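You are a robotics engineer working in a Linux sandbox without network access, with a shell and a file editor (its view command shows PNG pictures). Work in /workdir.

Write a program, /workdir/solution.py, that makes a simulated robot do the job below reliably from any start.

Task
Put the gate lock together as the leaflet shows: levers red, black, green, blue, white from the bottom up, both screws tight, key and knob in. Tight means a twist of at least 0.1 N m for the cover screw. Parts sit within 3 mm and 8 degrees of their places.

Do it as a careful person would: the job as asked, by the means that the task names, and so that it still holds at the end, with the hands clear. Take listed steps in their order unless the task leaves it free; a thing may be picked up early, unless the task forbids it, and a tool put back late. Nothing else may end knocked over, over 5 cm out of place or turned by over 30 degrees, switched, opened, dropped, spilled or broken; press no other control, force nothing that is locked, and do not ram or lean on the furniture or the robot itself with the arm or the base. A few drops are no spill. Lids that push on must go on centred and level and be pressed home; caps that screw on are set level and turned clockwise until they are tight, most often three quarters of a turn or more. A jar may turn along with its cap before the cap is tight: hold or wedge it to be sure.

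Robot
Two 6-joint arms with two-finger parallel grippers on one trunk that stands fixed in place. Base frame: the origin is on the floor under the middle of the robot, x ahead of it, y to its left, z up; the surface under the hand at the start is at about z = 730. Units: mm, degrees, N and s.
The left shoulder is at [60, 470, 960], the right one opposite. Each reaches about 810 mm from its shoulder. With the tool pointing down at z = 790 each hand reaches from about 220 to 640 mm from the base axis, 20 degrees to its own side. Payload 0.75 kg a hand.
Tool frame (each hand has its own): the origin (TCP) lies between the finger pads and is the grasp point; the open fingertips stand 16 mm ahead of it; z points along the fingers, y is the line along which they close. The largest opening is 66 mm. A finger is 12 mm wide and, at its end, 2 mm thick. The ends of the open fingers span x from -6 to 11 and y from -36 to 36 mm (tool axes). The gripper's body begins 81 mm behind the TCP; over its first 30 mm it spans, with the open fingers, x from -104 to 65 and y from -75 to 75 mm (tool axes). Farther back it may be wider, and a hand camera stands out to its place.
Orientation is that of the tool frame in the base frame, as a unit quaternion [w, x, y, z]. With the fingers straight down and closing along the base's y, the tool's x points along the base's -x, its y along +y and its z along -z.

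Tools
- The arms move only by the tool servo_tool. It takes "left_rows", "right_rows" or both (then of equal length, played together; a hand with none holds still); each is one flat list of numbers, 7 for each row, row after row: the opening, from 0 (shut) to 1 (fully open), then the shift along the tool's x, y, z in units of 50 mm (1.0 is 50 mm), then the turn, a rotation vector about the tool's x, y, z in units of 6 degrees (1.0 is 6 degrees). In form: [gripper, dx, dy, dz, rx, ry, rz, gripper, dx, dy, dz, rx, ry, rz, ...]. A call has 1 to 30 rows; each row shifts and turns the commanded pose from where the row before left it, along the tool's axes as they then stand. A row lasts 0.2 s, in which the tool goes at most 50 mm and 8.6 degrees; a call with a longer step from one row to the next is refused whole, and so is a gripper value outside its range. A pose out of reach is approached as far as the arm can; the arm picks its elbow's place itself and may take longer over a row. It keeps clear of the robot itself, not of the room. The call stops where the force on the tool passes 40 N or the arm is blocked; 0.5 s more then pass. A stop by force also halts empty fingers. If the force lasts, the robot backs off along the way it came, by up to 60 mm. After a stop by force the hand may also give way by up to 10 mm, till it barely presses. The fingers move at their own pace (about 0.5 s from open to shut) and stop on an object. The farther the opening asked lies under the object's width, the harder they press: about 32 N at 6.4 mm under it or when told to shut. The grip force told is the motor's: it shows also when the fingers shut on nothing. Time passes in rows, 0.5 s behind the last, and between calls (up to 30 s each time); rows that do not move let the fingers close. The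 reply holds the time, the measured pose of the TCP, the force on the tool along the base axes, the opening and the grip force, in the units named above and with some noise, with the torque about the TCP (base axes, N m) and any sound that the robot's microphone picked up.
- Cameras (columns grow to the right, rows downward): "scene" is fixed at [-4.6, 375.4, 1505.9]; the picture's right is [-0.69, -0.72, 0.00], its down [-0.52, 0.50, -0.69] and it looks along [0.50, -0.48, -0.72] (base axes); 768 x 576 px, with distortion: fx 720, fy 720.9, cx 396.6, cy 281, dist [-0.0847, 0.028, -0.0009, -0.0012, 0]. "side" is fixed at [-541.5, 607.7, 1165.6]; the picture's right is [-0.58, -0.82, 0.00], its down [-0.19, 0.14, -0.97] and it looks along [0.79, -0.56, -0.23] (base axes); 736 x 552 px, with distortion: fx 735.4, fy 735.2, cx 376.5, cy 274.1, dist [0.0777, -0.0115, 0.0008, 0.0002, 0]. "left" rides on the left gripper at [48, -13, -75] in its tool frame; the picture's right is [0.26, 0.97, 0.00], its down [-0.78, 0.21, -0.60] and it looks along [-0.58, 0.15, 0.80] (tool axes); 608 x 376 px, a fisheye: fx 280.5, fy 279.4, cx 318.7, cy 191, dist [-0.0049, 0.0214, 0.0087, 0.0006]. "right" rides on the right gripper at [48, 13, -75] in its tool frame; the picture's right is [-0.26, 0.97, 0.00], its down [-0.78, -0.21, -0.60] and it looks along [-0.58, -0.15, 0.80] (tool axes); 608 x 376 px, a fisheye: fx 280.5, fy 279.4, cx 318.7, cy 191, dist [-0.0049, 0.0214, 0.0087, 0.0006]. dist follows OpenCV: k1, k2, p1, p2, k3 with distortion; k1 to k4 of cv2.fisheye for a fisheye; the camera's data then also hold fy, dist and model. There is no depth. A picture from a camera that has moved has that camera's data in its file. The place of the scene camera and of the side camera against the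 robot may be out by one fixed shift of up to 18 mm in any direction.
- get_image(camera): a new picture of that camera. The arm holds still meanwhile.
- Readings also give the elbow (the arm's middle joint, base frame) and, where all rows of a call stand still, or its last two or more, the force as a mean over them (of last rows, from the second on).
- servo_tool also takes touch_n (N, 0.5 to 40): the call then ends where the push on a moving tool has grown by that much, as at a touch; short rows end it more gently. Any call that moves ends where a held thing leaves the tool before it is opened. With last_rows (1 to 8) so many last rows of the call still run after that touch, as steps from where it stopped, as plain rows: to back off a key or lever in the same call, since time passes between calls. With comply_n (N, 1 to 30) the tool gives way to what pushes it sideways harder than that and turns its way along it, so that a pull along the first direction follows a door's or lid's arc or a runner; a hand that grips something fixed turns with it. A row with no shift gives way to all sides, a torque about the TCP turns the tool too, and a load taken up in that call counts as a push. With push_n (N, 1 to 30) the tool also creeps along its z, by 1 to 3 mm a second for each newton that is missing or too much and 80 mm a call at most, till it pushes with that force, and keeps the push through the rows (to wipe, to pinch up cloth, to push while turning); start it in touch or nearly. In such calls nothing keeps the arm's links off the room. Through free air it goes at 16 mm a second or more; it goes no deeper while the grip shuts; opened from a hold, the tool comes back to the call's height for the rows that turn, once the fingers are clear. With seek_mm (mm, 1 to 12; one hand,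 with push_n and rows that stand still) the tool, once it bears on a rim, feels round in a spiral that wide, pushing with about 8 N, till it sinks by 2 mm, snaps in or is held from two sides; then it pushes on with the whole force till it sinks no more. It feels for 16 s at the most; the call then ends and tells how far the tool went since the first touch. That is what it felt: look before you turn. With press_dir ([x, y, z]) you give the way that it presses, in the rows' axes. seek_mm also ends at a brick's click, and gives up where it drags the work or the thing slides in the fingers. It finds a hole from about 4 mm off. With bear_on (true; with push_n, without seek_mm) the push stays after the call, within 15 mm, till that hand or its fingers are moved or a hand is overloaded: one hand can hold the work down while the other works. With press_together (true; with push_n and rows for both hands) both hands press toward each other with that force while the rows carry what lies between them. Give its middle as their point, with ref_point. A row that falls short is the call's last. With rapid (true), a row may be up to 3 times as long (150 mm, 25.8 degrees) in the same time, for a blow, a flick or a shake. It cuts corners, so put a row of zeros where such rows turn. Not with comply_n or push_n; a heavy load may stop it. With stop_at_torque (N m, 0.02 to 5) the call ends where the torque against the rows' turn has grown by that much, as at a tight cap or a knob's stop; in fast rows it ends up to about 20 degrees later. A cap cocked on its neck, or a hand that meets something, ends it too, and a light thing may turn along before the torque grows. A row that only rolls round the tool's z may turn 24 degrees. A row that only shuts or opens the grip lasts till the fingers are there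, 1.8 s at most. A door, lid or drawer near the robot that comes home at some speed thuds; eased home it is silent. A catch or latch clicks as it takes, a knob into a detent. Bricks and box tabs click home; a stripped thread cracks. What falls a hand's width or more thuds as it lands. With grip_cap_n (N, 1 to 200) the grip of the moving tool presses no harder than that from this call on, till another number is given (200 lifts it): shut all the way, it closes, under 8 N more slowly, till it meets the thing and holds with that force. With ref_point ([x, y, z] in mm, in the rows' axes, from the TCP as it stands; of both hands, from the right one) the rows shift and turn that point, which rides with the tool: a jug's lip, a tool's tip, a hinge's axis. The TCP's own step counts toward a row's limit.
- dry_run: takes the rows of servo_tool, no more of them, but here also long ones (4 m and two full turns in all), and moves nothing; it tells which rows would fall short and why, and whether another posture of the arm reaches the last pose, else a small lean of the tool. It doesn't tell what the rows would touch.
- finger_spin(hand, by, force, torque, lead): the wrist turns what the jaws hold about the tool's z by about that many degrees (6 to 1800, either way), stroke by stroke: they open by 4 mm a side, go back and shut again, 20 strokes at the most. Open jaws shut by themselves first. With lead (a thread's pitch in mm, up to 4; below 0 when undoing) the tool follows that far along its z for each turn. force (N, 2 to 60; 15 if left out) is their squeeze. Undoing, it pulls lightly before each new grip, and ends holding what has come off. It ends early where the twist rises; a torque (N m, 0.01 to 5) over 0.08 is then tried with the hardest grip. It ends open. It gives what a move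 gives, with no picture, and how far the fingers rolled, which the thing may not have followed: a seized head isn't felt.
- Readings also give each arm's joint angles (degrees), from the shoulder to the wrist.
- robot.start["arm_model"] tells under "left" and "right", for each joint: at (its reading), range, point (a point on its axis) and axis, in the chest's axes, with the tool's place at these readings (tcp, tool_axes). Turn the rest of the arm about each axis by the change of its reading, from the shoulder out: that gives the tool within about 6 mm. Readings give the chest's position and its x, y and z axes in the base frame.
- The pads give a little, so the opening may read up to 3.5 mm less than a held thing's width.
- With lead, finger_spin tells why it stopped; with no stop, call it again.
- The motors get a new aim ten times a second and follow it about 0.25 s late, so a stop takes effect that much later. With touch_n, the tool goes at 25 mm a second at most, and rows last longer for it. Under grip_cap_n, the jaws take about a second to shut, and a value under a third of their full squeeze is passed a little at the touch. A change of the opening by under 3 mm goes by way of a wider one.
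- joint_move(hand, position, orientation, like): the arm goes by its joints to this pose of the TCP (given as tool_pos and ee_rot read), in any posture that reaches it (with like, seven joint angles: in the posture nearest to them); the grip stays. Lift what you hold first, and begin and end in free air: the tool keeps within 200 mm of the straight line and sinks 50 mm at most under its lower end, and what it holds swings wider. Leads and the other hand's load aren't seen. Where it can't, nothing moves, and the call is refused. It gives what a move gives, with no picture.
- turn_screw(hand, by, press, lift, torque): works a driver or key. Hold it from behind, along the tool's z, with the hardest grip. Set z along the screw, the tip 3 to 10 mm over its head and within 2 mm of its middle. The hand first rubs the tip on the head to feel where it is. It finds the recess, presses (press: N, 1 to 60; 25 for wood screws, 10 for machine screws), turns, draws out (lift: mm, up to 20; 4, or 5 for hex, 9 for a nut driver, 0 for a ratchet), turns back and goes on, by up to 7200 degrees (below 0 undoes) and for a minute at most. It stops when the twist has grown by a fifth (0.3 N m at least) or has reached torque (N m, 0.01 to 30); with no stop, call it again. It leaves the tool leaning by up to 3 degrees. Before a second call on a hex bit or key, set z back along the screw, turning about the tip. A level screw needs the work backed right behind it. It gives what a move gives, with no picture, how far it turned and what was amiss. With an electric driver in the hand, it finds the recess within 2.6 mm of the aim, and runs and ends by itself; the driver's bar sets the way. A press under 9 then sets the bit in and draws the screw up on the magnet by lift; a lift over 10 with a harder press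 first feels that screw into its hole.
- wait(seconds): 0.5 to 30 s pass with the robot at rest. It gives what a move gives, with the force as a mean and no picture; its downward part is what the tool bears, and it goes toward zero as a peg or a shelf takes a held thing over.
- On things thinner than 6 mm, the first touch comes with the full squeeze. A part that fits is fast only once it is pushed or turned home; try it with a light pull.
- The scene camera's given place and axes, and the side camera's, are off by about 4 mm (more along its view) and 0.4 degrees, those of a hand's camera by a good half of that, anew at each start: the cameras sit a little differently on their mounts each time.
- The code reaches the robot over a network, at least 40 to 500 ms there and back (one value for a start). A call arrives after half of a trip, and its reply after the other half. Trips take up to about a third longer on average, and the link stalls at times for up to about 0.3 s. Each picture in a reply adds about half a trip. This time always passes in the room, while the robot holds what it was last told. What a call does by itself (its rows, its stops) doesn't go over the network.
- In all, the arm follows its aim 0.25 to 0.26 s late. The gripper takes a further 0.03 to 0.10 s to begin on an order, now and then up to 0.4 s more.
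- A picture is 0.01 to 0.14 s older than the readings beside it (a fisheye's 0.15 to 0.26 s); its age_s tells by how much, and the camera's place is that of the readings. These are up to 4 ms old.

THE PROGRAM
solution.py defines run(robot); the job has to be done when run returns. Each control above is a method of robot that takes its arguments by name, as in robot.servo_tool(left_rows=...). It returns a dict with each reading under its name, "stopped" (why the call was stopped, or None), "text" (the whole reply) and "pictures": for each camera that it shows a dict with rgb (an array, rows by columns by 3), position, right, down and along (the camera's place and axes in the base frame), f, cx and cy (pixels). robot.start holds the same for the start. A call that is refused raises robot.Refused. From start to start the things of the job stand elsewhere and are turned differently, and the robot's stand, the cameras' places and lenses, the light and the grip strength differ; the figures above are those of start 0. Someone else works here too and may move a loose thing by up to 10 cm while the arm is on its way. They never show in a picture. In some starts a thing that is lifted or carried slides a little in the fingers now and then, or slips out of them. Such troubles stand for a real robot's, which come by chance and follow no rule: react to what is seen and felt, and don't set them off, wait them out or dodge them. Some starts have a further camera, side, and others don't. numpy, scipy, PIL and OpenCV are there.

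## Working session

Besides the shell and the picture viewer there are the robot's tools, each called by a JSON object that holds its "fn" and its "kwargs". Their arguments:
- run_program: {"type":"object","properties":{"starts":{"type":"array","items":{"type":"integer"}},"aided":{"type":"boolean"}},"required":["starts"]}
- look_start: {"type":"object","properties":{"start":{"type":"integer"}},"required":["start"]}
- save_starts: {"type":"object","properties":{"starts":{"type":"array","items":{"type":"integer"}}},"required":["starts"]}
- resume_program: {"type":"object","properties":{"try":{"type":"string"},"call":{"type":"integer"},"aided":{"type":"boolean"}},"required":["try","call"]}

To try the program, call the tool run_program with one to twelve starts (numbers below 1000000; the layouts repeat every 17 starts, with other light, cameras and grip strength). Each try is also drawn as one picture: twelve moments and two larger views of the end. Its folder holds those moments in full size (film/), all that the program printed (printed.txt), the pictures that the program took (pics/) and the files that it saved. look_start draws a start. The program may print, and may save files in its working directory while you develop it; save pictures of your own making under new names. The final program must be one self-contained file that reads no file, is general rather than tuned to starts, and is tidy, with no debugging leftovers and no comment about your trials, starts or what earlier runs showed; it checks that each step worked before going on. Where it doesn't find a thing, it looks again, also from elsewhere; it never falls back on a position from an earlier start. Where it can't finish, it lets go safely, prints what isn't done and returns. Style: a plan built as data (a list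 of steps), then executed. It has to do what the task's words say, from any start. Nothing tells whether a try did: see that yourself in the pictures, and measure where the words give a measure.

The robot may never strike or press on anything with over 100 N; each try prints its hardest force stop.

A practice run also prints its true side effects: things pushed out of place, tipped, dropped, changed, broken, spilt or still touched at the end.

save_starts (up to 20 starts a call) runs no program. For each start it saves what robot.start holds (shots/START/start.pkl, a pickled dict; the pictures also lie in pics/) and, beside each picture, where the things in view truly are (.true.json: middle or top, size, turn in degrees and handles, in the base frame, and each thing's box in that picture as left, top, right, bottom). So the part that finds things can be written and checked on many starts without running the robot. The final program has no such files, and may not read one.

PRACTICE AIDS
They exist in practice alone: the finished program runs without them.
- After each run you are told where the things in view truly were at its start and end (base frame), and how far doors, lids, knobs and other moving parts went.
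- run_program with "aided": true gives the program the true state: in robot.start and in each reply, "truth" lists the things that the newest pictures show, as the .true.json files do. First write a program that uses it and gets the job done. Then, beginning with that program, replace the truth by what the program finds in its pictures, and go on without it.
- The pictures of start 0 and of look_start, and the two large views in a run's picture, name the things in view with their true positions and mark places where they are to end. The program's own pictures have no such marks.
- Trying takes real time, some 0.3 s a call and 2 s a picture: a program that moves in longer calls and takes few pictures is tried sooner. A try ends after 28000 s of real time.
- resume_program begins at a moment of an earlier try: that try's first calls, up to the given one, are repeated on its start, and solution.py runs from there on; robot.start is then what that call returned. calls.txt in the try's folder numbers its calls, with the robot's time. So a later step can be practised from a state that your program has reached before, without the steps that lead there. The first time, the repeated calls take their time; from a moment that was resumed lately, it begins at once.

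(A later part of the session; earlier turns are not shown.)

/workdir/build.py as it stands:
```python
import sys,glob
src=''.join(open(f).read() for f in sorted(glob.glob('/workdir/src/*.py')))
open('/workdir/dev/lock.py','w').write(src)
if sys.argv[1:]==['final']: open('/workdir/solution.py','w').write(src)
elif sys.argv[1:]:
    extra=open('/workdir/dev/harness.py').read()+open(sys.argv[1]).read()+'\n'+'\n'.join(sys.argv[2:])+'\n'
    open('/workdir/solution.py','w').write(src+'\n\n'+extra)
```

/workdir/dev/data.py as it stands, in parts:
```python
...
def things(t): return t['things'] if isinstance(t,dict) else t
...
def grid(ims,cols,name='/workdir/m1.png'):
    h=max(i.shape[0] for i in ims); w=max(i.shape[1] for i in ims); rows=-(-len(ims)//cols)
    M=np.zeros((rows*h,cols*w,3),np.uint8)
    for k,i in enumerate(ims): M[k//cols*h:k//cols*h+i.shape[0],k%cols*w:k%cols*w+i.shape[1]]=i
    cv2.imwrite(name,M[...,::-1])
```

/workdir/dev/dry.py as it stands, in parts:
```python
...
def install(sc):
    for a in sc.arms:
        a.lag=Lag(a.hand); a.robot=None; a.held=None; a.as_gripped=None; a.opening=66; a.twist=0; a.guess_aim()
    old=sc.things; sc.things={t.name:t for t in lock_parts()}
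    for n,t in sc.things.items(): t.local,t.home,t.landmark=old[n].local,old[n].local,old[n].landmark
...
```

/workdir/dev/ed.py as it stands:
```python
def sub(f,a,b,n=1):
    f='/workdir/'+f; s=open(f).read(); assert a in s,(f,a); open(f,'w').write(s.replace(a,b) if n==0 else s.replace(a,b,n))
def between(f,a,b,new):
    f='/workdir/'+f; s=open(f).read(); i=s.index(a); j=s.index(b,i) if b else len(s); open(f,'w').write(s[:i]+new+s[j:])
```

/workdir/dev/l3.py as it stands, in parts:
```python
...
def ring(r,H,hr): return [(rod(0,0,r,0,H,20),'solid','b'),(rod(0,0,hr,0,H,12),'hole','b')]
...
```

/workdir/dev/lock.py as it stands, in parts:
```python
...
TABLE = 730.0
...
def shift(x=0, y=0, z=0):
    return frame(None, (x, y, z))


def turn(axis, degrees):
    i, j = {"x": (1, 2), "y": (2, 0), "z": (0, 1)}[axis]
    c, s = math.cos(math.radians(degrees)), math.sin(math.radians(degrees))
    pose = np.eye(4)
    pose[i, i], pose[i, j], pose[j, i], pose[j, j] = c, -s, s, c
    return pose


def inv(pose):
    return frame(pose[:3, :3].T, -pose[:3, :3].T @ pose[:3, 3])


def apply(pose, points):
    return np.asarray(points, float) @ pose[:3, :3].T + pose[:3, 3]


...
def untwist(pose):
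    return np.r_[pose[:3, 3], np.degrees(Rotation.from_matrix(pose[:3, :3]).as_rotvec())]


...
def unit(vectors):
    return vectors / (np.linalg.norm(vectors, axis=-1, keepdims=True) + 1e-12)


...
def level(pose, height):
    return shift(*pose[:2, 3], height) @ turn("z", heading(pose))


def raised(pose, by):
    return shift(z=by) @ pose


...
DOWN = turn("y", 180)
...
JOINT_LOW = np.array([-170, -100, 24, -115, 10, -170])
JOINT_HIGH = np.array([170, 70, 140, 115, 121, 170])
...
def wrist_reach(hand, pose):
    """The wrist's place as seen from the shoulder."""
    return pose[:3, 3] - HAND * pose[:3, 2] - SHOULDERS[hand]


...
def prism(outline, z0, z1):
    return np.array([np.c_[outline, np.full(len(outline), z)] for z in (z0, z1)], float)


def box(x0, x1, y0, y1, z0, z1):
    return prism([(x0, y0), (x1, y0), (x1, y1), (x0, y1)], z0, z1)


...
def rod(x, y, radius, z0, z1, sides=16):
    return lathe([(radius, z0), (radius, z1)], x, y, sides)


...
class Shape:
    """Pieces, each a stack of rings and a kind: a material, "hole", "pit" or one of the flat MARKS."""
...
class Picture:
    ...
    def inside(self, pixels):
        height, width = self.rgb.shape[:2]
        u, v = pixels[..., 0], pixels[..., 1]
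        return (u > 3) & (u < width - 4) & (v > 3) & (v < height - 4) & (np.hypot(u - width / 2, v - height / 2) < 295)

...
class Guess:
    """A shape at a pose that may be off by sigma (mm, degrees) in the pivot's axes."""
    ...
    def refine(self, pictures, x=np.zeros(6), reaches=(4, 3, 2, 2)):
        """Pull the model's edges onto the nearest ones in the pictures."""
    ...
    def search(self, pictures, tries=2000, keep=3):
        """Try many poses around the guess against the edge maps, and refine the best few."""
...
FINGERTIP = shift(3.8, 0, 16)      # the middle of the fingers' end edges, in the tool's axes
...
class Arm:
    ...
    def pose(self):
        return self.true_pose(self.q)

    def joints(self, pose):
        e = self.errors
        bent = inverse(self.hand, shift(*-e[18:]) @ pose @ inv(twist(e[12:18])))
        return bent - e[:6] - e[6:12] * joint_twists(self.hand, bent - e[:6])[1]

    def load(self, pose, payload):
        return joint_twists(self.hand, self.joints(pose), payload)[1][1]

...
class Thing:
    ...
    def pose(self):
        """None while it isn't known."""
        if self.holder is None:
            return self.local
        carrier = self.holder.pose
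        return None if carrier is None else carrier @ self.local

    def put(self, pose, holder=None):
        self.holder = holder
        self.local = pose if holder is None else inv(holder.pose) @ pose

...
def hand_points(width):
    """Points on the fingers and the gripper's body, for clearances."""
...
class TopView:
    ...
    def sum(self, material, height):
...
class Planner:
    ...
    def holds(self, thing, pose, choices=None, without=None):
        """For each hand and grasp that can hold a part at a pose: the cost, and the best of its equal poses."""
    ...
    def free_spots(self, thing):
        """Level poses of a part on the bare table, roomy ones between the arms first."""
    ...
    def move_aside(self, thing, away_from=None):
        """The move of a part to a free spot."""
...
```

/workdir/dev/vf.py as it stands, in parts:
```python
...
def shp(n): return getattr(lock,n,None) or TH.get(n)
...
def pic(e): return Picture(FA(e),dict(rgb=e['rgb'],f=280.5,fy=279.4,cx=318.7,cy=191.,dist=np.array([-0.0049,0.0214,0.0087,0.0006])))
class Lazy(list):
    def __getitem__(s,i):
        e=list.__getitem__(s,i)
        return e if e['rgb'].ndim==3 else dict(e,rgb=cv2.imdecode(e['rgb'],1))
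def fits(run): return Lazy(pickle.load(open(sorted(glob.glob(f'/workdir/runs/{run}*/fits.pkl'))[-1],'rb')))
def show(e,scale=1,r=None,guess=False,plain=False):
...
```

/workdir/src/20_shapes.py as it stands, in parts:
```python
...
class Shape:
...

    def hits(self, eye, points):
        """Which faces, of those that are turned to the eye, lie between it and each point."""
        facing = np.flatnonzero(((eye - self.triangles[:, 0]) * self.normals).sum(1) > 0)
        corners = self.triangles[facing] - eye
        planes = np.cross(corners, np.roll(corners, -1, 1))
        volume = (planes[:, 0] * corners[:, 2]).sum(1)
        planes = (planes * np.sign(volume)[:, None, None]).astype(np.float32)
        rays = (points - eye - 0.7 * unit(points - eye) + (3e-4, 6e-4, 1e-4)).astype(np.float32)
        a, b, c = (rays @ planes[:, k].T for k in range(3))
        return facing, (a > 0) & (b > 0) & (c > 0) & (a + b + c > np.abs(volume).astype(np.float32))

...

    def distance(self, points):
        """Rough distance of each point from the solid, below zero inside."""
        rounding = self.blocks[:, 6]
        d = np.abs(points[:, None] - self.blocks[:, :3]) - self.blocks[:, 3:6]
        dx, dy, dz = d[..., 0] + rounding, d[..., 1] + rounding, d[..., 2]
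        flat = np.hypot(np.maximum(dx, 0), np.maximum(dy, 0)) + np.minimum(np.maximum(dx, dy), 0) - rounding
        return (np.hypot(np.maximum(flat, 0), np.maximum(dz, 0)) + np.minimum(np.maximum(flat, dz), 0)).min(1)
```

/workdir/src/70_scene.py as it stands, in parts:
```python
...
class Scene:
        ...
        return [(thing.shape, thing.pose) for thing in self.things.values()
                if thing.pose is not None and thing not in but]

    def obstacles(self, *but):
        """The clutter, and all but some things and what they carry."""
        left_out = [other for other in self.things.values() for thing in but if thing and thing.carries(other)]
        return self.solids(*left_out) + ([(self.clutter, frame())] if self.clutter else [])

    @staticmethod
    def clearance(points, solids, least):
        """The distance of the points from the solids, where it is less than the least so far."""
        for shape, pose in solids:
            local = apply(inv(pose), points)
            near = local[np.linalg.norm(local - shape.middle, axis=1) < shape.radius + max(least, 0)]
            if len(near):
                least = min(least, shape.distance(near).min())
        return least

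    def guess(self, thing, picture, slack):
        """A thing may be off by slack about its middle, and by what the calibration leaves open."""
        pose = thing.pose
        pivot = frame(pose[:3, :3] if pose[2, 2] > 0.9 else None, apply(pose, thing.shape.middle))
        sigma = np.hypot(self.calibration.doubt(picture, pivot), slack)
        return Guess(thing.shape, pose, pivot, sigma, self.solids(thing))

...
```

View /workdir/m1.png

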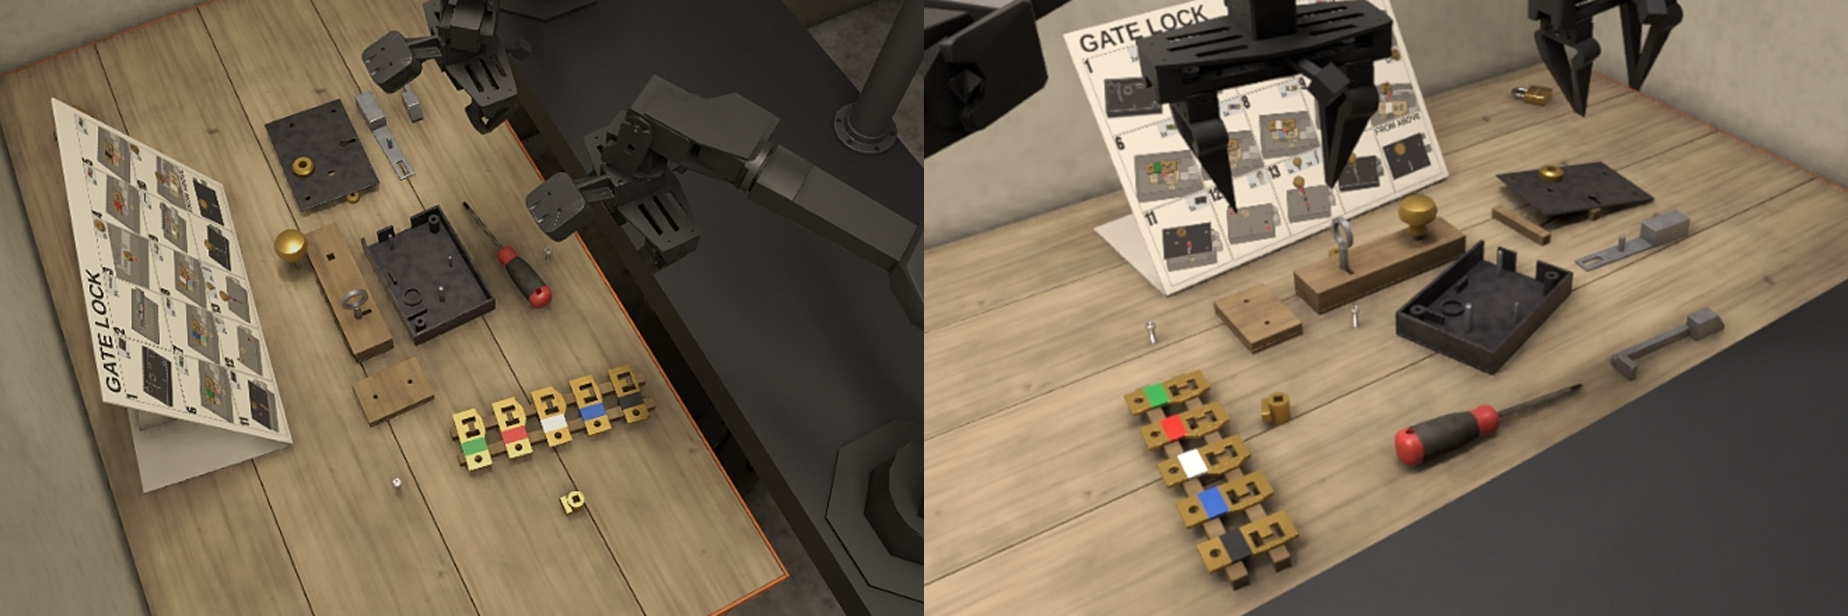

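```bash
cd /workdir; export OMP_NUM_THREADS=1; python3 - <<'E'
import sys; sys.path.insert(0,'dev')
from ed import *
between('src/20_shapes.py','''    @staticmethod
    def _block(rings):''','''    def hits(self''','''    @staticmethod
    def _block(rings):
        """The room that a piece takes as seen from above: middle, half size, radius of its corners, and top."""
        low, high = rings.min((0, 1)), rings.max((0, 1))
        half = (high - low)[:2] / 2
        round_piece = abs(half[0] - half[1]) < 0.01 and rings.shape[1] > 8
        return np.r_[low[:2] + half, half, half[0] * round_piece, high[2]]

''')
between('src/20_shapes.py','''    def distance(self, points):''',None,'''    def distance(self, points):
        """Rough distance of each point from the solid and the room under it, below zero inside."""
        rounding, dz = self.blocks[:, 4], points[:, 2:] - self.blocks[:, 5]
        dx, dy = (np.abs(points[:, [k]] - self.blocks[:, k]) - self.blocks[:, k + 2] + rounding for k in (0, 1))
        flat = np.hypot(np.maximum(dx, 0), np.maximum(dy, 0)) + np.minimum(np.maximum(dx, dy), 0) - rounding
        return (np.hypot(np.maximum(flat, 0), np.maximum(dz, 0)) + np.minimum(np.maximum(flat, dz), 0)).min(1)
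''')
sub('src/70_scene.py','''            near = local[np.linalg.norm(local - shape.middle, axis=1) < shape.radius + max(least, 0)]''','''            near = local[np.linalg.norm(local - shape.middle, axis=1) < shape.radius + max(least, 0) + 12]''')
E
python3 build.py; cd dev; ls sc*.pkl; python3 dry.py 11,13; cat > r13.py <<'E'
from dry import *
for s in (11,13):
    SC,P,G=pickle.load(open(f'sc{s}.pkl','rb')); install(SC); ring=SC.things['ring']; print(s,ring.pose[:3,3] if ring.pose is not None else None)
    if ring.pose is None: continue
    sol=SC.obstacles(ring); res=[]
    for arm in SC.arms:
      for az in range(0,360,5):
        for lean in (-56,-49,-42,-35,-28,-20,-10,0,10,20,28,35,42,49,56,63):
          for side in (-20,-10,0,10,20):
            tool=shift(*ring.pose[:2,3],TABLE+max(4,1.5+5*abs(math.sin(math.radians(lean)))))@turn('z',az)@turn('x',side)@turn('y',-lean)@DOWN@inv(FINGERTIP)
            if np.linalg.norm(wrist_reach(arm.hand,tool))>612: continue
            qs=np.array([arm.joints(raised(tool,by)) for by in (0,30)]); m=min((qs-JOINT_LOW).min(),(JOINT_HIGH-qs).min())
            if m<1: continue
            pts=apply(raised(tool,1.5),hand_points(24)); c=[(SC.clearance(pts,[x],20),i) for i,x in enumerate(sol)]
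            cc,i=min(c); res.append((round(cc,1),arm.hand,az,lean,side,round(m),next((t.name for t in SC.things.values() if t.shape is sol[i][0]),'clutter')))
    for side in (0,10,20):
        for r in sorted([r for r in res if abs(r[4])==side],reverse=True)[:4]: print('  ',r)
E
python3 r13.py
```

```text
sc0.pkl
sc1.pkl
sc10.pkl
sc11.pkl
sc12.pkl
sc13.pkl
sc14.pkl
sc15.pkl
sc16.pkl
sc2.pkl
sc3.pkl
sc4.pkl
sc5.pkl
sc6.pkl
sc7.pkl
sc8.pkl
sc9.pkl
screws.pkl
11 bol:r7/3 rin:FAIL(the hands can't get at the ring) red:l28/3 bla:r35/5 gre:l28/3 blu:l21/4 whi:l21/3>HIT-2 lat:r10/5 fol:l28/6 Dr: cov:r10/3 fir:r7/1 Ti:r2 sec:l42/5 Ti:r2 key:r14/1 kno:r21/1 Wi: {'calls': 457, 'rows': 1419, 'looks': 87} 11
13 bol:r14/2 rin:FAIL(the hands can't get at the ring) red:l35/4 bla:l35/7 gre:l35/5 blu:l35/5 whi:l35/5>HIT-2 lat:r10/3 fol:l14/1>r14/1 Dr: cov:r21/5>drag20 fir:r21/2 Ti:r2 sec:l21/1>r7/1 Ti:r2 key:r35/3 kno:r21/1 Wi: {'calls': 484, 'rows': 1415, 'looks': 93} 33
11 [ 454.07 -273.6   730.03]
   (np.float64(-4.0), 'right', 270, 56, 0, 5, 'cover')
   (np.float64(-4.5), 'right', 270, 49, 0, 10, 'cover')
   (np.float64(-4.5), 'right', 265, 56, 0, 3, 'cover')
   (np.float64(-4.9), 'right', 270, 42, 0, 15, 'cover')
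   (np.float64(-3.7), 'right', 265, 56, 10, 5, 'cover')
   (np.float64(-3.8), 'right', 290, 56, -10, 10, 'cover')
   (np.float64(-3.8), 'right', 285, 56, -10, 8, 'cover')
   (np.float64(-3.8), 'right', 280, 56, -10, 6, 'cover')
   (np.float64(-2.6), 'right', 260, 49, 20, 3, 'cover')
   (np.float64(-2.6), 'right', 255, 49, 20, 2, 'cover')
   (np.float64(-2.6), 'right', 250, 49, 20, 1, 'cover')
   (np.float64(-2.9), 'right', 265, 56, 20, 5, 'cover')
13 [635.37 -64.82 728.93]
   (np.float64(-7.2), 'right', 25, 35, 0, 1, 'knob')
   (np.float64(-7.2), 'right', 5, 49, 0, 1, 'key block')
   (np.float64(-8.8), 'right', 5, 56, 0, 2, 'key block')
   (np.float64(-9.5), 'right', 210, -35, 0, 2, 'knob')
   (np.float64(-4.1), 'right', 0, 42, 10, 2, 'knob')
   (np.float64(-6.6), 'right', 185, -42, -10, 4, 'key block')
   (np.float64(-6.6), 'right', 180, -42, -10, 3, 'key block')
   (np.float64(-7.5), 'right', 210, -35, 10, 2, 'key block')
   (np.float64(-5.1), 'right', 170, -28, -20, 1, 'key block')
   (np.float64(-6.7), 'right', 355, 35, 20, 4, 'key block')
   (np.float64(-7.6), 'right', 175, -28, -20, 2, 'knob')
   (np.float64(-7.8), 'right', 350, 35, 20, 3, 'knob')
```

```bash
cd /workdir/dev; export OMP_NUM_THREADS=1; cat > r13.py <<'E'
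from dry import *
for s in (11,13):
  SC,P,G=pickle.load(open(f'sc{s}.pkl','rb')); install(SC); ring=SC.things['ring']; PL=Planner(SC)
  if s==13: ring.put(shift(634,-55,730)); print([(n,SC.things[n].pose[:3,3].round()) for n in ('key','knob','key block')])
  for wo in (('cover',) if s==11 else ('key','knob')):
    other=SC.things[wo]; sol=SC.obstacles(ring,other); res=[]; print(s,wo,[(k[0].hand,round(v[0],1)) for k,v in PL.holds(ring,ring.pose,without=other).items()][:3],len(PL.free_spots(other)),PL.move_aside(other,ring.pose))
    for arm in SC.arms:
      for az in range(0,360,5):
        for lean in (-56,-49,-42,-35,-28,-20,-10,0,10,20,28,31,35,38,42,49,56,63):
          for side in (-10,0,10):
            tool=shift(*ring.pose[:2,3],TABLE+max(4,1.5+5*abs(math.sin(math.radians(lean)))))@turn('z',az)@turn('x',side)@turn('y',-lean)@DOWN@inv(FINGERTIP)
            if np.linalg.norm(wrist_reach(arm.hand,tool))>612: continue
            qs=np.array([arm.joints(raised(tool,by)) for by in (0,30)]); m=min((qs-JOINT_LOW).min(),(JOINT_HIGH-qs).min())
            if m<1: continue
            pts=apply(raised(tool,1.5),hand_points(24)); c=[(SC.clearance(pts,[x],20),i) for i,x in enumerate(sol)]
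            cc,i=min(c); res.append((float(round(cc,1)),arm.hand,az,lean,side,round(m),next((t.name for t in SC.things.values() if t.shape is sol[i][0]),'clutter')))
    for side in (0,10):
        for r in sorted([r for r in res if abs(r[4])==side],reverse=True)[:5]: print('  ',r)
E
python3 r13.py
```

```text
11 cover [('right', np.float64(0.5)), ('right', np.float64(0.5)), ('right', np.float64(0.6))] 92 None
   (20.0, 'right', 355, 42, 0, 7, 'case')
   (20.0, 'right', 355, 38, 0, 14, 'case')
   (20.0, 'right', 355, 35, 0, 12, 'case')
   (20.0, 'right', 355, 31, 0, 9, 'case')
   (20.0, 'right', 355, 28, 0, 8, 'case')
   (20.0, 'right', 355, 42, -10, 19, 'case')
   (20.0, 'right', 355, 38, -10, 21, 'case')
   (20.0, 'right', 355, 35, -10, 21, 'case')
   (20.0, 'right', 355, 31, -10, 20, 'case')
   (20.0, 'right', 355, 28, -10, 20, 'case')
[('key', array([576., -39., 736.])), ('knob', array([ 576., -140.,  738.])), ('key block', array([575., -89., 730.]))]
13 key [] 1577 Move(arm=<lock.Arm object at 0x7fb57db66060>, grasp=Grasp(pose=array([[ -0.  ,  -1.  ,   0.  ,  -0.  ],
       [ -0.82,   0.  ,   0.57, -11.23],
       [ -0.57,   0.  ,  -0.82,  90.66],
       [  0.  ,   0.  ,   0.  ,   1.  ]]), width=5.8, cost=0.5120000000000001), start=array([[ -0.03,   1.  ,   0.01, 576.33],
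       [ -1.  ,  -0.03,  -0.  , -39.32],
       [ -0.  ,  -0.01,   1.  , 735.51],
       [  0.  ,   0.  ,   0.  ,   1.  ]]), goal=array([[ -0.,   1.,   0., 395.],
       [ -1.,  -0.,   0.,   0.],
       [  0.,   0.,   1., 730.],
       [  0.,   0.,   0.,   1.]]), cost=np.float64(2.6472519291969823), final=False)
   (-6.1, 'right', 25, 38, 0, 2, 'knob')
   (-6.4, 'right', 30, 38, 0, 2, 'key block')
   (-6.6, 'right', 210, -35, 0, 2, 'key block')
   (-7.7, 'right', 30, 42, 0, 5, 'knob')
   (-8.6, 'right', 205, -35, 0, 1, 'knob')
   (-5.8, 'right', 25, 35, 10, 1, 'knob')
   (-6.6, 'right', 185, -42, -10, 3, 'key block')
   (-7.6, 'right', 25, 38, 10, 3, 'knob')
   (-8.0, 'right', 180, -42, -10, 1, 'key block')
   (-8.7, 'right', 20, 35, 10, 1, 'knob')
13 knob [] 304 Move(arm=<lock.Arm object at 0x7fb57db66060>, grasp=Grasp(pose=array([[-0.47, -0.87,  0.18, -0.2 ],
       [-0.81,  0.5 ,  0.31, -0.34],
       [-0.36,  0.  , -0.93, 68.63],
       [ 0.  ,  0.  ,  0.  ,  1.  ]]), width=46, cost=0.021952000000000006), start=array([[   0.96,    0.27,   -0.  ,  575.53],
       [  -0.27,    0.96,   -0.  , -140.06],
       [   0.  ,    0.  ,    1.  ,  738.08],
       [   0.  ,    0.  ,    0.  ,    1.  ]]), goal=array([[  1.,   0.,   0., 395.],
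       [  0.,   1.,   0.,  25.],
       [  0.,   0.,   1., 730.],
       [  0.,   0.,   0.,   1.]]), cost=np.float64(1.1458257653033732), final=False)
   (-4.2, 'right', 15, 42, 0, 2, 'key block')
   (-5.7, 'right', 25, 38, 0, 2, 'key block')
   (-5.7, 'right', 20, 42, 0, 3, 'key block')
   (-6.4, 'right', 50, 38, 0, 1, 'key block')
   (-6.4, 'right', 45, 38, 0, 2, 'key block')
   (-1.0, 'right', 25, 35, 10, 1, 'clutter')
   (-1.2, 'right', 15, 35, 10, 1, 'key')
   (-1.4, 'right', 10, 38, 10, 2, 'key block')
   (-1.8, 'right', 190, -35, -10, 2, 'key block')
   (-2.0, 'right', 40, 38, 10, 1, 'key block')
```

```bash
cd /workdir/dev; export OMP_NUM_THREADS=1; cat > cf1.py <<'E'
from vf import *
for f in sorted(glob.glob('/workdir/runs/04[3-9]*/fits.pkl')):
    run=f.split('/')[3]; L=Lazy(pickle.load(open(f,'rb'))); out=[]
    for i in range(len(L)):
        e=list.__getitem__(L,i)
        if np.allclose(e['sigma'],(0.8,0.8,0.4,0.5,0.5,1.5)):
            e=L[i]; p=pic(e); sh=shp(e['name']); b=L[i-1]
            sol=[(shp(n),T) for n,T in b['solids'] if shp(n)]; z=730 if b['name']=='CASE' else 759.4
            G=level(b['guess'],z); fb=Guess(shp(b['name']),G,b['pivot'],(2.5,2.5,.7,.35,.35,2),sol).search([p])
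            Bold=[T for n,T in e['solids'] if n==b['name']][0]; c=fb.pose@inv(b['fit'])
            # the picture pose was updated between the two fits
            c=(e['pose']@inv(b['pose']))@fb.pose@inv(Bold)
            sol=[(shp(n),c@T) for n,T in e['solids'] if shp(n)]
            g=Guess(sh,c@e['guess'],c@e['pivot'],e['sigma'],sol); f1=g.search([p]); f2=replace(g,sigma=np.hypot(g.sigma,(3,3,4,5,5,6))).search([p])
            d=lambda f:untwist(inv(g.pose)@f.pose).round(1)
            print(run[4:],i,e['name'][:9],f'base {b["score"]:.2f}>{fb.score:.2f}',f'near {f1.score:.2f}/{f1.support:.0f}',d(f1),f'far {f2.score:.2f}/{f2.support:.0f}',d(f2))
E
python3 cf1.py | sed -e 's/  */ /g; s/\[ /[/g; s/ \]/]/g'
```

```text
start17 39 BOLT base 0.70>0.70 near 0.69/457 [0.4 -0.4 -0.4 -0.2 0.1 0.2] far 0.81/522 [-0.8 -0.2 -3. 0.1 1.2 0.3]
start18 18 BOLT base 0.85>0.85 near 0.56/339 [-0.3 -0.3 -0.2 0.2 0.3 -0.1] far 0.72/418 [0.6 -0.8 -4. 0.7 -0.9 0.1]
start18 34 RING base 0.74>0.74 near 0.65/135 [-0.3 0.4 -0.1 -0. -0. -0.] far 0.76/158 [0.3 0.4 -0.5 -0.3 -3.3 -0.2]
start18 50 red lever base 0.75>0.75 near 0.78/704 [-0.5 -0.2 -0.1 -0. 0.2 -0.] far 0.78/704 [-0.5 -0.2 0.1 -0.1 0.3 -0.]
start18 66 black lev base 0.75>0.75 near 0.78/733 [-0. -0.4 -0.2 -0. 0.1 -0.6] far 0.79/744 [0.3 -0.3 -0.8 -0.2 -0.1 -0.7]
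start18 82 green lev base 0.75>0.75 near 0.77/702 [-0.5 -0. -0. -0. 0.2 0.] far 0.77/705 [-0.7 -0. 0.3 -0.2 0.5 0.]
start18 98 blue leve base 0.75>0.76 near 0.78/709 [-0.4 -0.5 -0. 0. 0.1 0.] far 0.79/710 [-0.4 -0.5 0.1 0.1 0.3 0.]
start18 114 white lev base 0.75>0.75 near 0.77/734 [-0.1 0.2 0.1 0.1 0.2 0.4] far 0.78/744 [-0.3 0.2 0.7 0.5 0.8 0.5]
start18 134 LATCH base 0.83>0.82 near 0.87/351 [-0.4 0. -0.1 -0.1 -0. 0.9] far 0.89/346 [0.1 -0. -1.8 -0.1 -0.7 0.9]
start18 150 FOLLOWER base 0.70>0.72 near 0.47/175 [1.6 0.4 0.5 -0. 0.1 -0.3] far 0.63/263 [-1.4 1.5 -0.1 2.3 7. 0.3]
start18 229 SCREW base 0.74>0.76 near 0.78/58 [-0.3 0.7 -0. -0. -0. -0.] far 0.81/60 [-0.3 0.8 -0.2 -0.2 0.1 0.1]
start18 291 SCREW base 0.54>0.54 near 0.16/15 [-0.5 0.3 -1.8 -0. -0. -0.] far 0.27/23 [-1.2 0.7 -4.3 -0.8 -0.2 0.4]
start21 22 BOLT base 0.70>0.70 near 0.58/515 [-0. -0.2 -0.5 -0.2 -0.1 0.1] far 0.75/590 [-1. -0.2 -2.2 -0.7 0.6 0.1]
start21 38 RING base 0.76>0.75 near 0.72/148 [-0.3 0.5 -0. 0. -0.1 -0.] far 0.81/165 [-0.1 0.5 0.2 0.3 -2.8 -0.2]
start21 54 red lever base 0.72>0.72 near 0.72/668 [0.4 0.3 0.1 0. 0.2 -0.1] far 0.73/677 [0.3 0.2 0.5 0.2 0.5 -0.1]
start21 70 black lev base 0.74>0.74 near 0.67/643 [-0.3 -0.3 -0.2 -0. 0.2 -0.2] far 0.67/643 [-0.1 -0.2 -0.7 0.3 -0. -0.2]
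start21 86 green lev base 0.73>0.73 near 0.77/716 [0.3 0.1 0. 0. 0.3 0.1] far 0.78/720 [0.2 0.1 0.2 0.3 0.6 0.2]
start21 102 blue leve base 0.73>0.73 near 0.73/661 [-0.4 -0.3 0.2 0.1 0.2 -0.2] far 0.74/684 [-0.9 -0.4 1.2 0.1 0.8 -0.2]
start21 118 white lev base 0.73>0.73 near 0.71/699 [-0.6 -0.5 -0. 0. 0.1 -0.4] far 0.73/715 [-1.1 -0.7 1.1 0.1 0.9 -0.4]
start21 138 LATCH base 0.72>0.72 near 0.53/352 [-0.1 -0.2 0.1 -0.2 0.2 0.3] far 0.77/551 [5.4 -0.9 5. -0.4 1.8 0.7]
start31 22 BOLT base 0.73>0.73 near 0.65/468 [-0. -0.1 -0.5 -0.1 -0. 0.2] far 0.80/578 [-1.2 0. -2.3 0. 0.6 0.3]
start31 38 RING base 0.76>0.76 near 0.85/132 [-0.8 0.1 -0.1 -0. -0. 0.] far 0.86/133 [-0.6 0. -0.4 -0.6 -0.1 0.1]
start31 54 red lever base 0.69>0.69 near 0.68/617 [0. 0.4 0.2 0.1 0.1 0.2] far 0.69/633 [-0.4 0.3 0.9 0.3 0.6 0.3]
start31 70 black lev base 0.68>0.68 near 0.67/629 [0.2 -0.3 0. 0. 0.1 0.5] far 0.68/625 [0.3 -0.3 0. 0.1 0.2 0.5]
start31 86 green lev base 0.67>0.67 near 0.71/684 [-0.6 -0.5 0.1 0. 0.1 0.1] far 0.73/701 [-1.1 -0.6 0.9 -0.1 0.7 0.2]
start31 102 blue leve base 0.68>0.68 near 0.73/675 [0.3 0.2 0.3 0.1 0.2 0.1] far 0.74/692 [-0.2 0.1 1.2 0.3 0.8 0.2]
start31 122 white lev base 0.69>0.68 near 0.65/625 [-0.4 -0.5 0. -0. -0.2 0.6] far 0.66/642 [-1.1 -0.6 1. -0.1 0.2 0.6]
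start31 147 LATCH base 0.66>0.66 near 0.64/481 [0.1 -0.3 0. -0.2 0.2 0.6] far 0.81/621 [3.3 -0.6 1.4 -0.7 3. 0.9]
start34 18 BOLT base 0.60>0.60 near 0.72/493 [0.4 -0.2 -0.3 -0.1 0.1 0.2] far 0.77/510 [-1.2 -0.1 -2.1 -0.1 0.6 0.2]
start34 34 RING base 0.68>0.68 near 0.67/151 [-0.5 -0.3 -0.2 -0. -0.1 -0.] far 0.80/136 [0.4 -0.5 -1. -0.2 -1.4 -0.1]
start34 50 red lever base 0.68>0.68 near 0.72/584 [-0.5 -0.4 -0.1 0. -0.1 0.1] far 0.72/585 [-0.7 -0.4 0.1 0.1 -0.1 0.1]
start34 66 black lev base 0.67>0.67 near 0.63/566 [-0.5 -0.4 -0.1 0. -0.2 -0.6] far 0.64/573 [-0.7 -0.4 -0.1 -0.1 -0.2 -0.7]
start34 88 green lev base 0.69>0.69 near 0.69/666 [-0.8 0.4 -0.1 -0.1 -0. -0.9] far 0.70/675 [-0.8 0.4 -0.3 -0.7 0.1 -0.9]
start34 104 blue leve base 0.69>0.69 near 0.66/614 [-0.7 -0.5 0.1 0.1 -0.2 0.] far 0.68/637 [-1.3 -0.5 0.8 0.1 0.1 -0.]
start34 120 white lev base 0.70>0.70 near 0.68/604 [-0.6 -0.4 -0.1 0. -0.2 -0.] far 0.69/619 [-1.3 -0.5 0.8 0.2 0.1 0.]
start34 140 LATCH base 0.63>0.62 near 0.59/457 [-0.1 -0.7 -0. -0.1 -0.2 0.2] far 0.61/470 [-0. -0.8 -0.1 -0.5 -0.3 0.2]
start34 156 FOLLOWER base 0.65>0.65 near 0.27/102 [-0.5 0.6 0.4 -0.1 -0.1 -0.4] far 0.60/181 [3.8 2.3 -2.4 1.9 -12.3 -1.6]
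start34 198 SCREW base 0.65>0.59 near 0.62/51 [0.5 -0.1 0.1 0. 0. -0.] far 0.67/55 [0.4 -0.1 0.6 -0.2 -0.4 -0.1]
start34 252 SCREW base 0.61>0.61 near 0.58/44 [0.3 0.7 1. -0. 0. -0.] far 0.62/48 [0.4 0.9 0.8 0.1 0. -0.3]
start41 30 BOLT base 0.72>0.72 near 0.67/450 [-0.2 -0.2 -0.3 -0.1 0.1 0.1] far 0.81/527 [-1.9 0. -3.3 0.2 1.3 0.2]
start41 46 RING base 0.71>0.71 near 0.60/123 [-0.4 0.3 -0.1 -0. -0. -0.] far 0.69/144 [-0.4 0.3 -0. -0.1 -2.2 -0.]
start41 62 red lever base 0.78>0.78 near 0.79/706 [0.5 0.3 -0.2 0.1 0. 0.6] far 0.82/847 [0.5 0.3 -0.4 1.5 0.5 0.6]
start41 78 black lev base 0.72>0.72 near 0.68/589 [-0.8 0.3 -0.2 0. -0. 0.3] far 0.68/592 [-0.7 0.4 -0.3 0.2 -0. 0.3]
start41 94 green lev base 0.71>0.71 near 0.73/637 [-0.8 0.3 -0. 0. -0. 0.4] far 0.74/655 [-1.4 0.3 0.7 -0.1 0.3 0.4]
start41 110 blue leve base 0.71>0.71 near 0.77/696 [-0.2 0.4 0.2 0.1 0.1 0.4] far 0.79/710 [-0.6 0.3 0.9 0.1 0.5 0.5]
start41 126 white lev base 0.70>0.70 near 0.74/682 [-0.2 0.3 0.1 -0. -0.1 0.4] far 0.75/687 [-0.6 0.3 0.7 0. 0.2 0.5]
start41 150 LATCH base 0.68>0.66 near 0.41/190 [1.3 -1.2 0.6 -0.3 0. -3.6] far 0.51/221 [-5.3 -6.3 -2. -1.9 5.4 -3.]
start41 185 FOLLOWER base 0.68>0.68 near 0.67/245 [-0.5 0.4 0.1 -0.1 0. 0.3] far 0.75/264 [-1.9 0.6 -1.5 -0.3 1.3 1.]
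start41 219 SCREW base 0.72>0.64 near 0.41/31 [0. -0.5 0. 0. 0. 0.] far 0.44/33 [0.2 -0.6 -0.4 0.5 0.3 0.]
start41 297 SCREW base 0.63>0.58 near 0.34/36 [-0.5 0.7 0.4 0. 0. -0.] far 0.46/44 [-1.1 1.1 -1.8 -0. -0.1 -0.1]
```

```bash
cd /workdir; grep -H "TRUE [1289] " runs/04[35]_start{17,18,21,31,34,41}/dbg.txt 2>/dev/null| sed -e 's/  */ /g; s/runs.//; s/.dbg.txt//'; cd dev; export OMP_NUM_THREADS=1; cat > ff7.py <<'E'
from vf import *
ims=[]
for run,i in (('043_start18',18),('045_start41',30),('043_start21',138),('043_start31',147)):
    e=fits(run)[i]; ims.append(show(e,3)[:620,450:1360])
grid(ims,2)
E
python3 ff7.py
```

```text
043_start17: TRUE 1 bolt [ 0.9 -0.5 0. 0. ]
043_start17: TRUE 2 ring [-129. 134. -4. 122.]
043_start18: TRUE 1 bolt [-0.2 -0.6 0. 0. ]
043_start18: TRUE 2 ring [ -0.2 -0.3 0. 179. ]
043_start18: TRUE 8 latch [-0.4 -0.1 0. 1. ]
043_start18: TRUE 9 follower [-0.1 -0.7 0. 0. ]
043_start21: TRUE 1 bolt [ 0.8 -0.2 0. 0. ]
043_start21: TRUE 2 ring [ -0.1 0.7 0. -25. ]
043_start21: TRUE 8 latch [ 1.3 -0.7 0. 0. ]
043_start21: TRUE 9 follower [-411.6 -71.3 -6. -52. ]
043_start31: TRUE 1 bolt [-0.1 0. 0. 0. ]
043_start31: TRUE 2 ring [ 0. 0. 0. -46.]
043_start31: TRUE 8 latch [ 5.1 -0.8 -1. 1. ]
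045_start34: TRUE 1 bolt [-0.1 0.5 0. 0. ]
045_start34: TRUE 2 ring [ 0.4 1. 0. 177. ]
045_start34: TRUE 8 latch [-0.5 0.2 0. 1. ]
045_start34: TRUE 9 follower [ 0. 0.3 0. 90. ]
045_start41: TRUE 1 bolt [-0. -0.3 0. 0. ]
045_start41: TRUE 2 ring [ 1. 1. 0. -46.]
045_start41: TRUE 8 latch [ 0.1 -1.3 0. 1. ]
045_start41: TRUE 9 follower [-0.5 -0.7 0. 94. ]
```

View /workdir/m1.png

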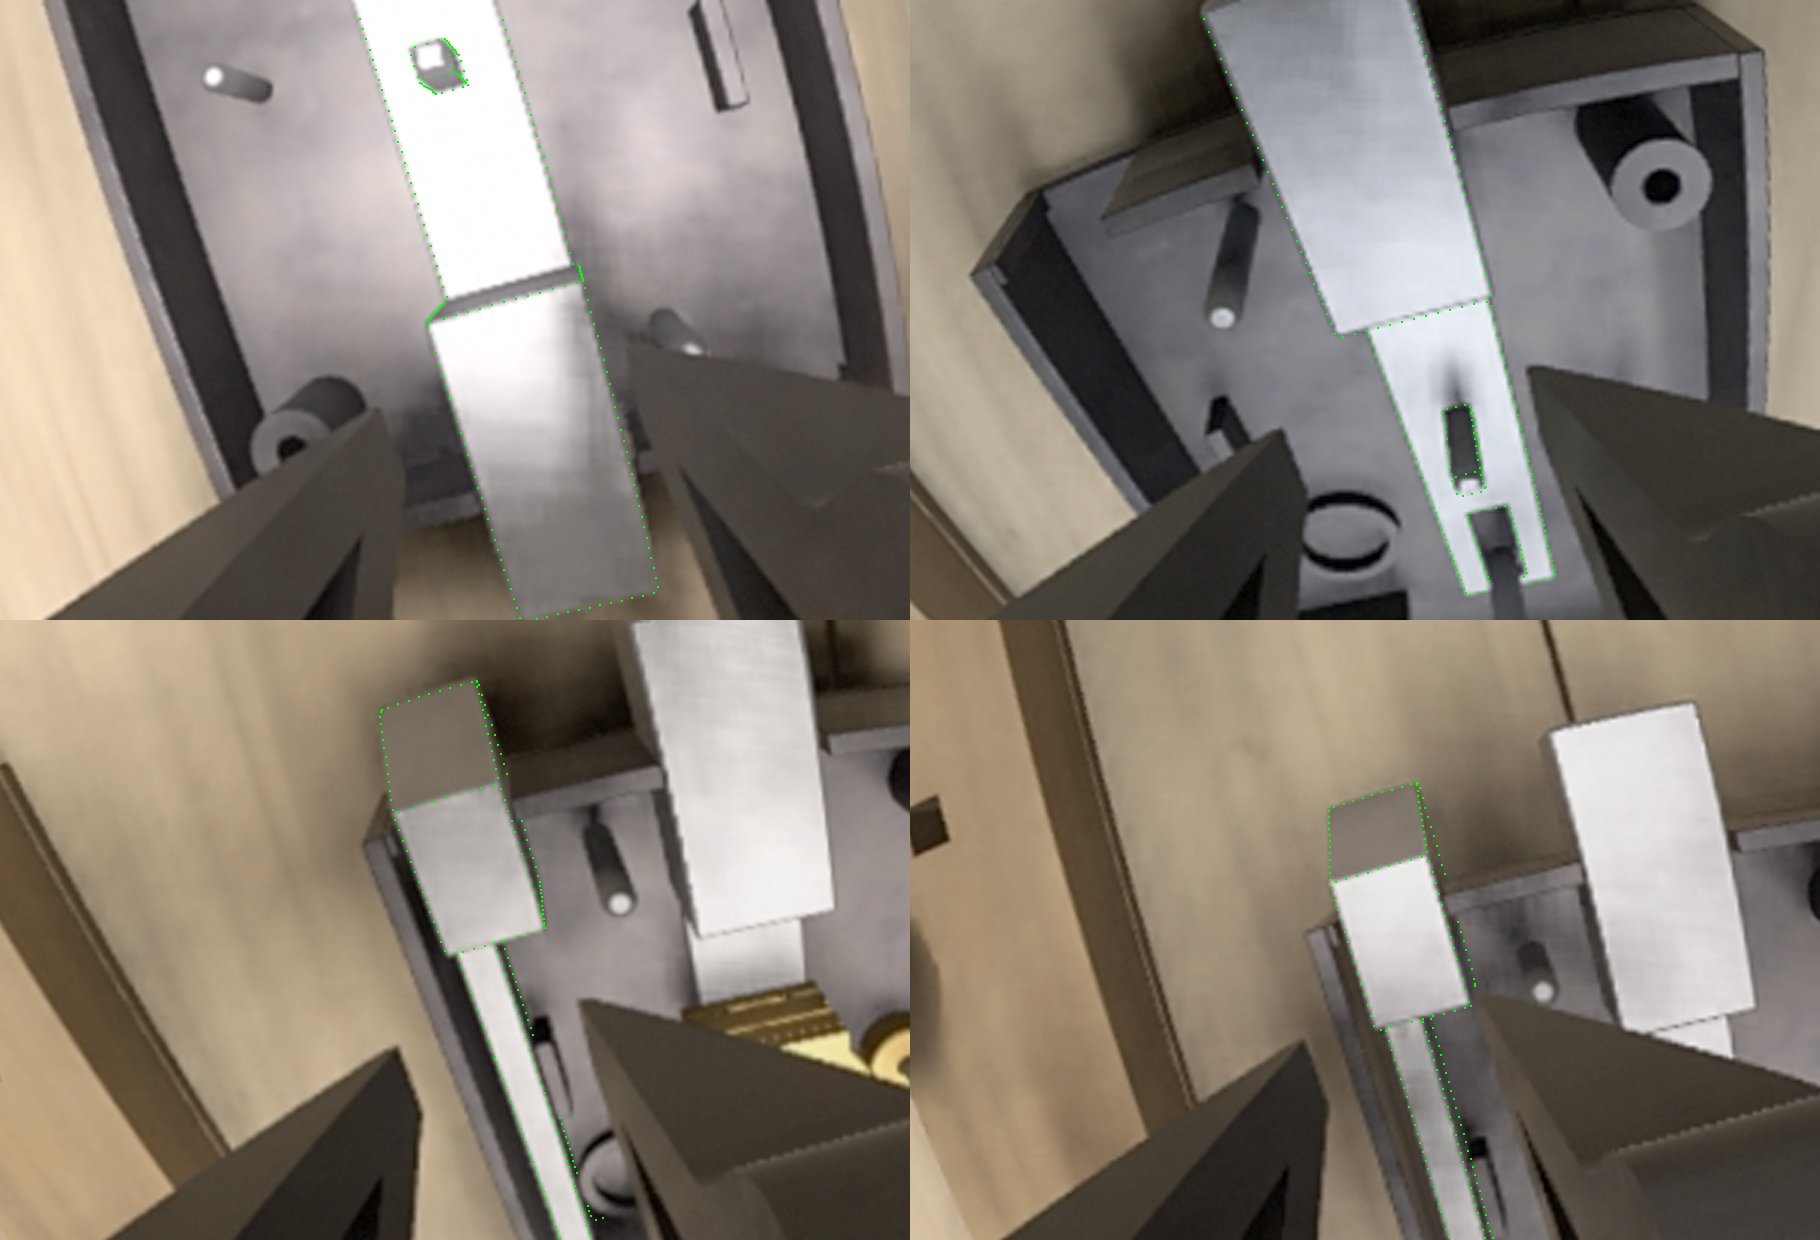

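```bash
cd /workdir/dev; export OMP_NUM_THREADS=1; cat > mf.py <<'E'
from vf import *
def collect(name,runs='04[3-9]',maxn=26):
    U=[]
    for f in sorted(glob.glob(f'/workdir/runs/{runs}*/fits.pkl')):
        L=Lazy(pickle.load(open(f,'rb'))); last=None; held=0
        for i in range(len(L)):
            e=list.__getitem__(L,i)
            if e['name']!=name or e['call']==last or e['score']<0.5: continue
            last=e['call']; e=L[i]; sg=np.round(e['sigma'],1); sol=[(shp(n),T) for n,T in e['solids'] if shp(n)]
            if tuple(sg)==(1,.4,1,1,2,1):
                held+=1
                if held>1: continue
                U.append(['held',pic(e),e['guess'],e['pivot'],(.7,.4,.7,1,2,1),sol,f,i])
            elif tuple(sg)==(.8,.8,.4,.5,.5,1.5): U.append(['seat',pic(e),e['guess'],e['pivot'],(3,1,.2,.2,.2,1.5),sol,f,i])
            else:
                z=e['fit'][2,3]; z0=730 if abs(z-730)<3 else 744 if abs(z-744)<3 else None
                held=0
                if z0: P=level(e['fit'],z0); U.append(['rest',pic(e),P,P@shift(*shp(name).middle),(2,2,.6,.3,.3,2),sol,f,i])
    return U[:maxn]
def tune(name,build,par,steps=(0.4,0.2),U=None):
    U=U or collect(name); sh=build(**par); X=[]
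    for k,p,P,pv,sg,sol,*_ in U:
        f=Guess(sh,P,pv,sg,sol).search([p]); X.append(untwist(inv(pv)@f.pose@inv(P)@pv))
    def ev(par,keep=False):
        sh=build(**par); F=[Guess(sh,P,pv,sg,sol).refine([p],x,(2,2)) for (k,p,P,pv,sg,sol,*_),x in zip(U,X)]
        if keep: X[:]=[untwist(inv(u[3])@f.pose@inv(u[2])@u[3]) for u,f in zip(U,F)]
        return np.mean([f.score for f in F])
    def drift(par):
        sh=build(**par); D=[]
        for (k,p,P,pv,sg,sol,*_),x in zip(U,X):
            f=Guess(sh,P,pv,(4,4,4,3,3,3),sol).refine([p],x,(3,2,2,2)); c=apply(P,sh.middle); D.append((apply(f.pose,sh.middle)-apply(Guess(sh,P,pv,sg).moved(x),sh.middle))@unit(c-p.eye))
        return np.mean(D).round(2),np.std(D).round(2)
    best=ev(par); print(name,len(U),[sum(u[0]==k for u in U) for k in('held','seat','rest')],round(best,3),drift(par),flush=True)
    for st in steps:
        for k in par:
            for d in (st,-st):
                moved=False
                while (s:=ev({**par,k:par[k]+d}))>best+0.0007: par[k]=round(par[k]+d,2); best=ev(par,True); moved=True
                if moved: break
    print(round(best,3),drift(par),par,flush=True)
if __name__=='__main__':
  w=sys.argv[1]
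  if w=='a':
    tune('BOLT',lambda hw,H,x0,x1,tw,th,tx,s0,s1,sw,p0,p1,pw,ph:Shape([(box(x0,x1,-hw,hw,0,H),"steel"),(box(tx,x0,-tw,tw,0,th),"steel"),(box(s0,s1,-sw,sw,0,th),"hole"),(box(p0,p1,-pw,pw,th,ph),"steel")]),
      dict(hw=12.7,H=24.5,x0=22,x1=78,tw=11.8,th=3.5,tx=-78,s0=-75,s1=-47.4,sw=5,p0=-20.8,p1=-15.2,pw=2.8,ph=23.5))
    tune('RING',lambda r,h,ri:Shape([(rod(0,0,r,0,h,20),"brass"),(rod(0,0,ri,0,h,12),"hole")],1.0),dict(r=9.2,h=9,ri=2.75),(0.2,0.1))
  else:
    tune('LATCH',lambda hw,H,x0,x1,n,xb,y0,y1,th,tx,t1,ty,t2:Shape([(prism([(x0,0),(x1,0),(x1,n),(xb,H),(x0,H)],-hw,hw)[...,[0,2,1]],"steel"),(box(tx,x0,y0,y1,0,th),"steel"),(box(tx,t1,ty,y0,0,t2),"steel")]),
      dict(hw=8.75,H=23.5,x0=30,x1=72,n=4,xb=57.6,y0=2,y1=9.4,th=11,tx=-72,t1=-64.5,ty=-21.4,t2=17))
    tune('FOLLOWER',lambda r,h,s,x0,x1,w,z0,z1:Shape([(rod(0,0,r,0,h,24),"brass"),(box(-s,s,-s,s,0,h),"hole"),(box(x0,x1,-w,w,z0,z1),"brass")],1.2),dict(r=10.2,h=24.5,s=4.3,x0=-16.2,x1=-8.4,w=10.5,z0=6.2,z1=16.3),(0.3,0.15))
E
(timeout 550 python3 mf.py a > mfa.txt 2>&1 &) ; timeout 550 python3 mf.py b; sleep 20; cat mfa.txt
```

```text
LATCH 17 [6, 4, 7] 0.687 (np.float64(0.34), np.float64(1.31))
0.7 (np.float64(-0.05), np.float64(0.89)) {'hw': 8.75, 'H': 23.9, 'x0': 30.4, 'x1': 72, 'n': 4, 'xb': 57.6, 'y0': 2, 'y1': 9.2, 'th': 11.2, 'tx': -72.2, 't1': -64.3, 'ty': -21.4, 't2': 17}
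FOLLOWER 13 [5, 2, 6] 0.629 (np.float64(0.64), np.float64(0.85))
0.661 (np.float64(0.29), np.float64(0.82)) {'r': 10.2, 'h': 24.2, 's': 4.3, 'x0': -16.05, 'x1': -8.4, 'w': 10.95, 'z0': 5.75, 'z1': 16.45}
BOLT 17 [6, 6, 5] 0.646 (np.float64(1.3), np.float64(1.54))
0.705 (np.float64(0.04), np.float64(0.69)) {'hw': 12.5, 'H': 24.1, 'x0': 22.2, 'x1': 77.4, 'tw': 11.6, 'th': 3.3, 'tx': -78, 's0': -74.4, 's1': -47.4, 'sw': 5, 'p0': -20.6, 'p1': -15.6, 'pw': 2.8, 'ph': 23.5}
RING 20 [5, 5, 10] 0.717 (np.float64(1.36), np.float64(1.43))
0.758 (np.float64(0.26), np.float64(1.37)) {'r': 9.2, 'h': 8.6, 'ri': 2.75}
```

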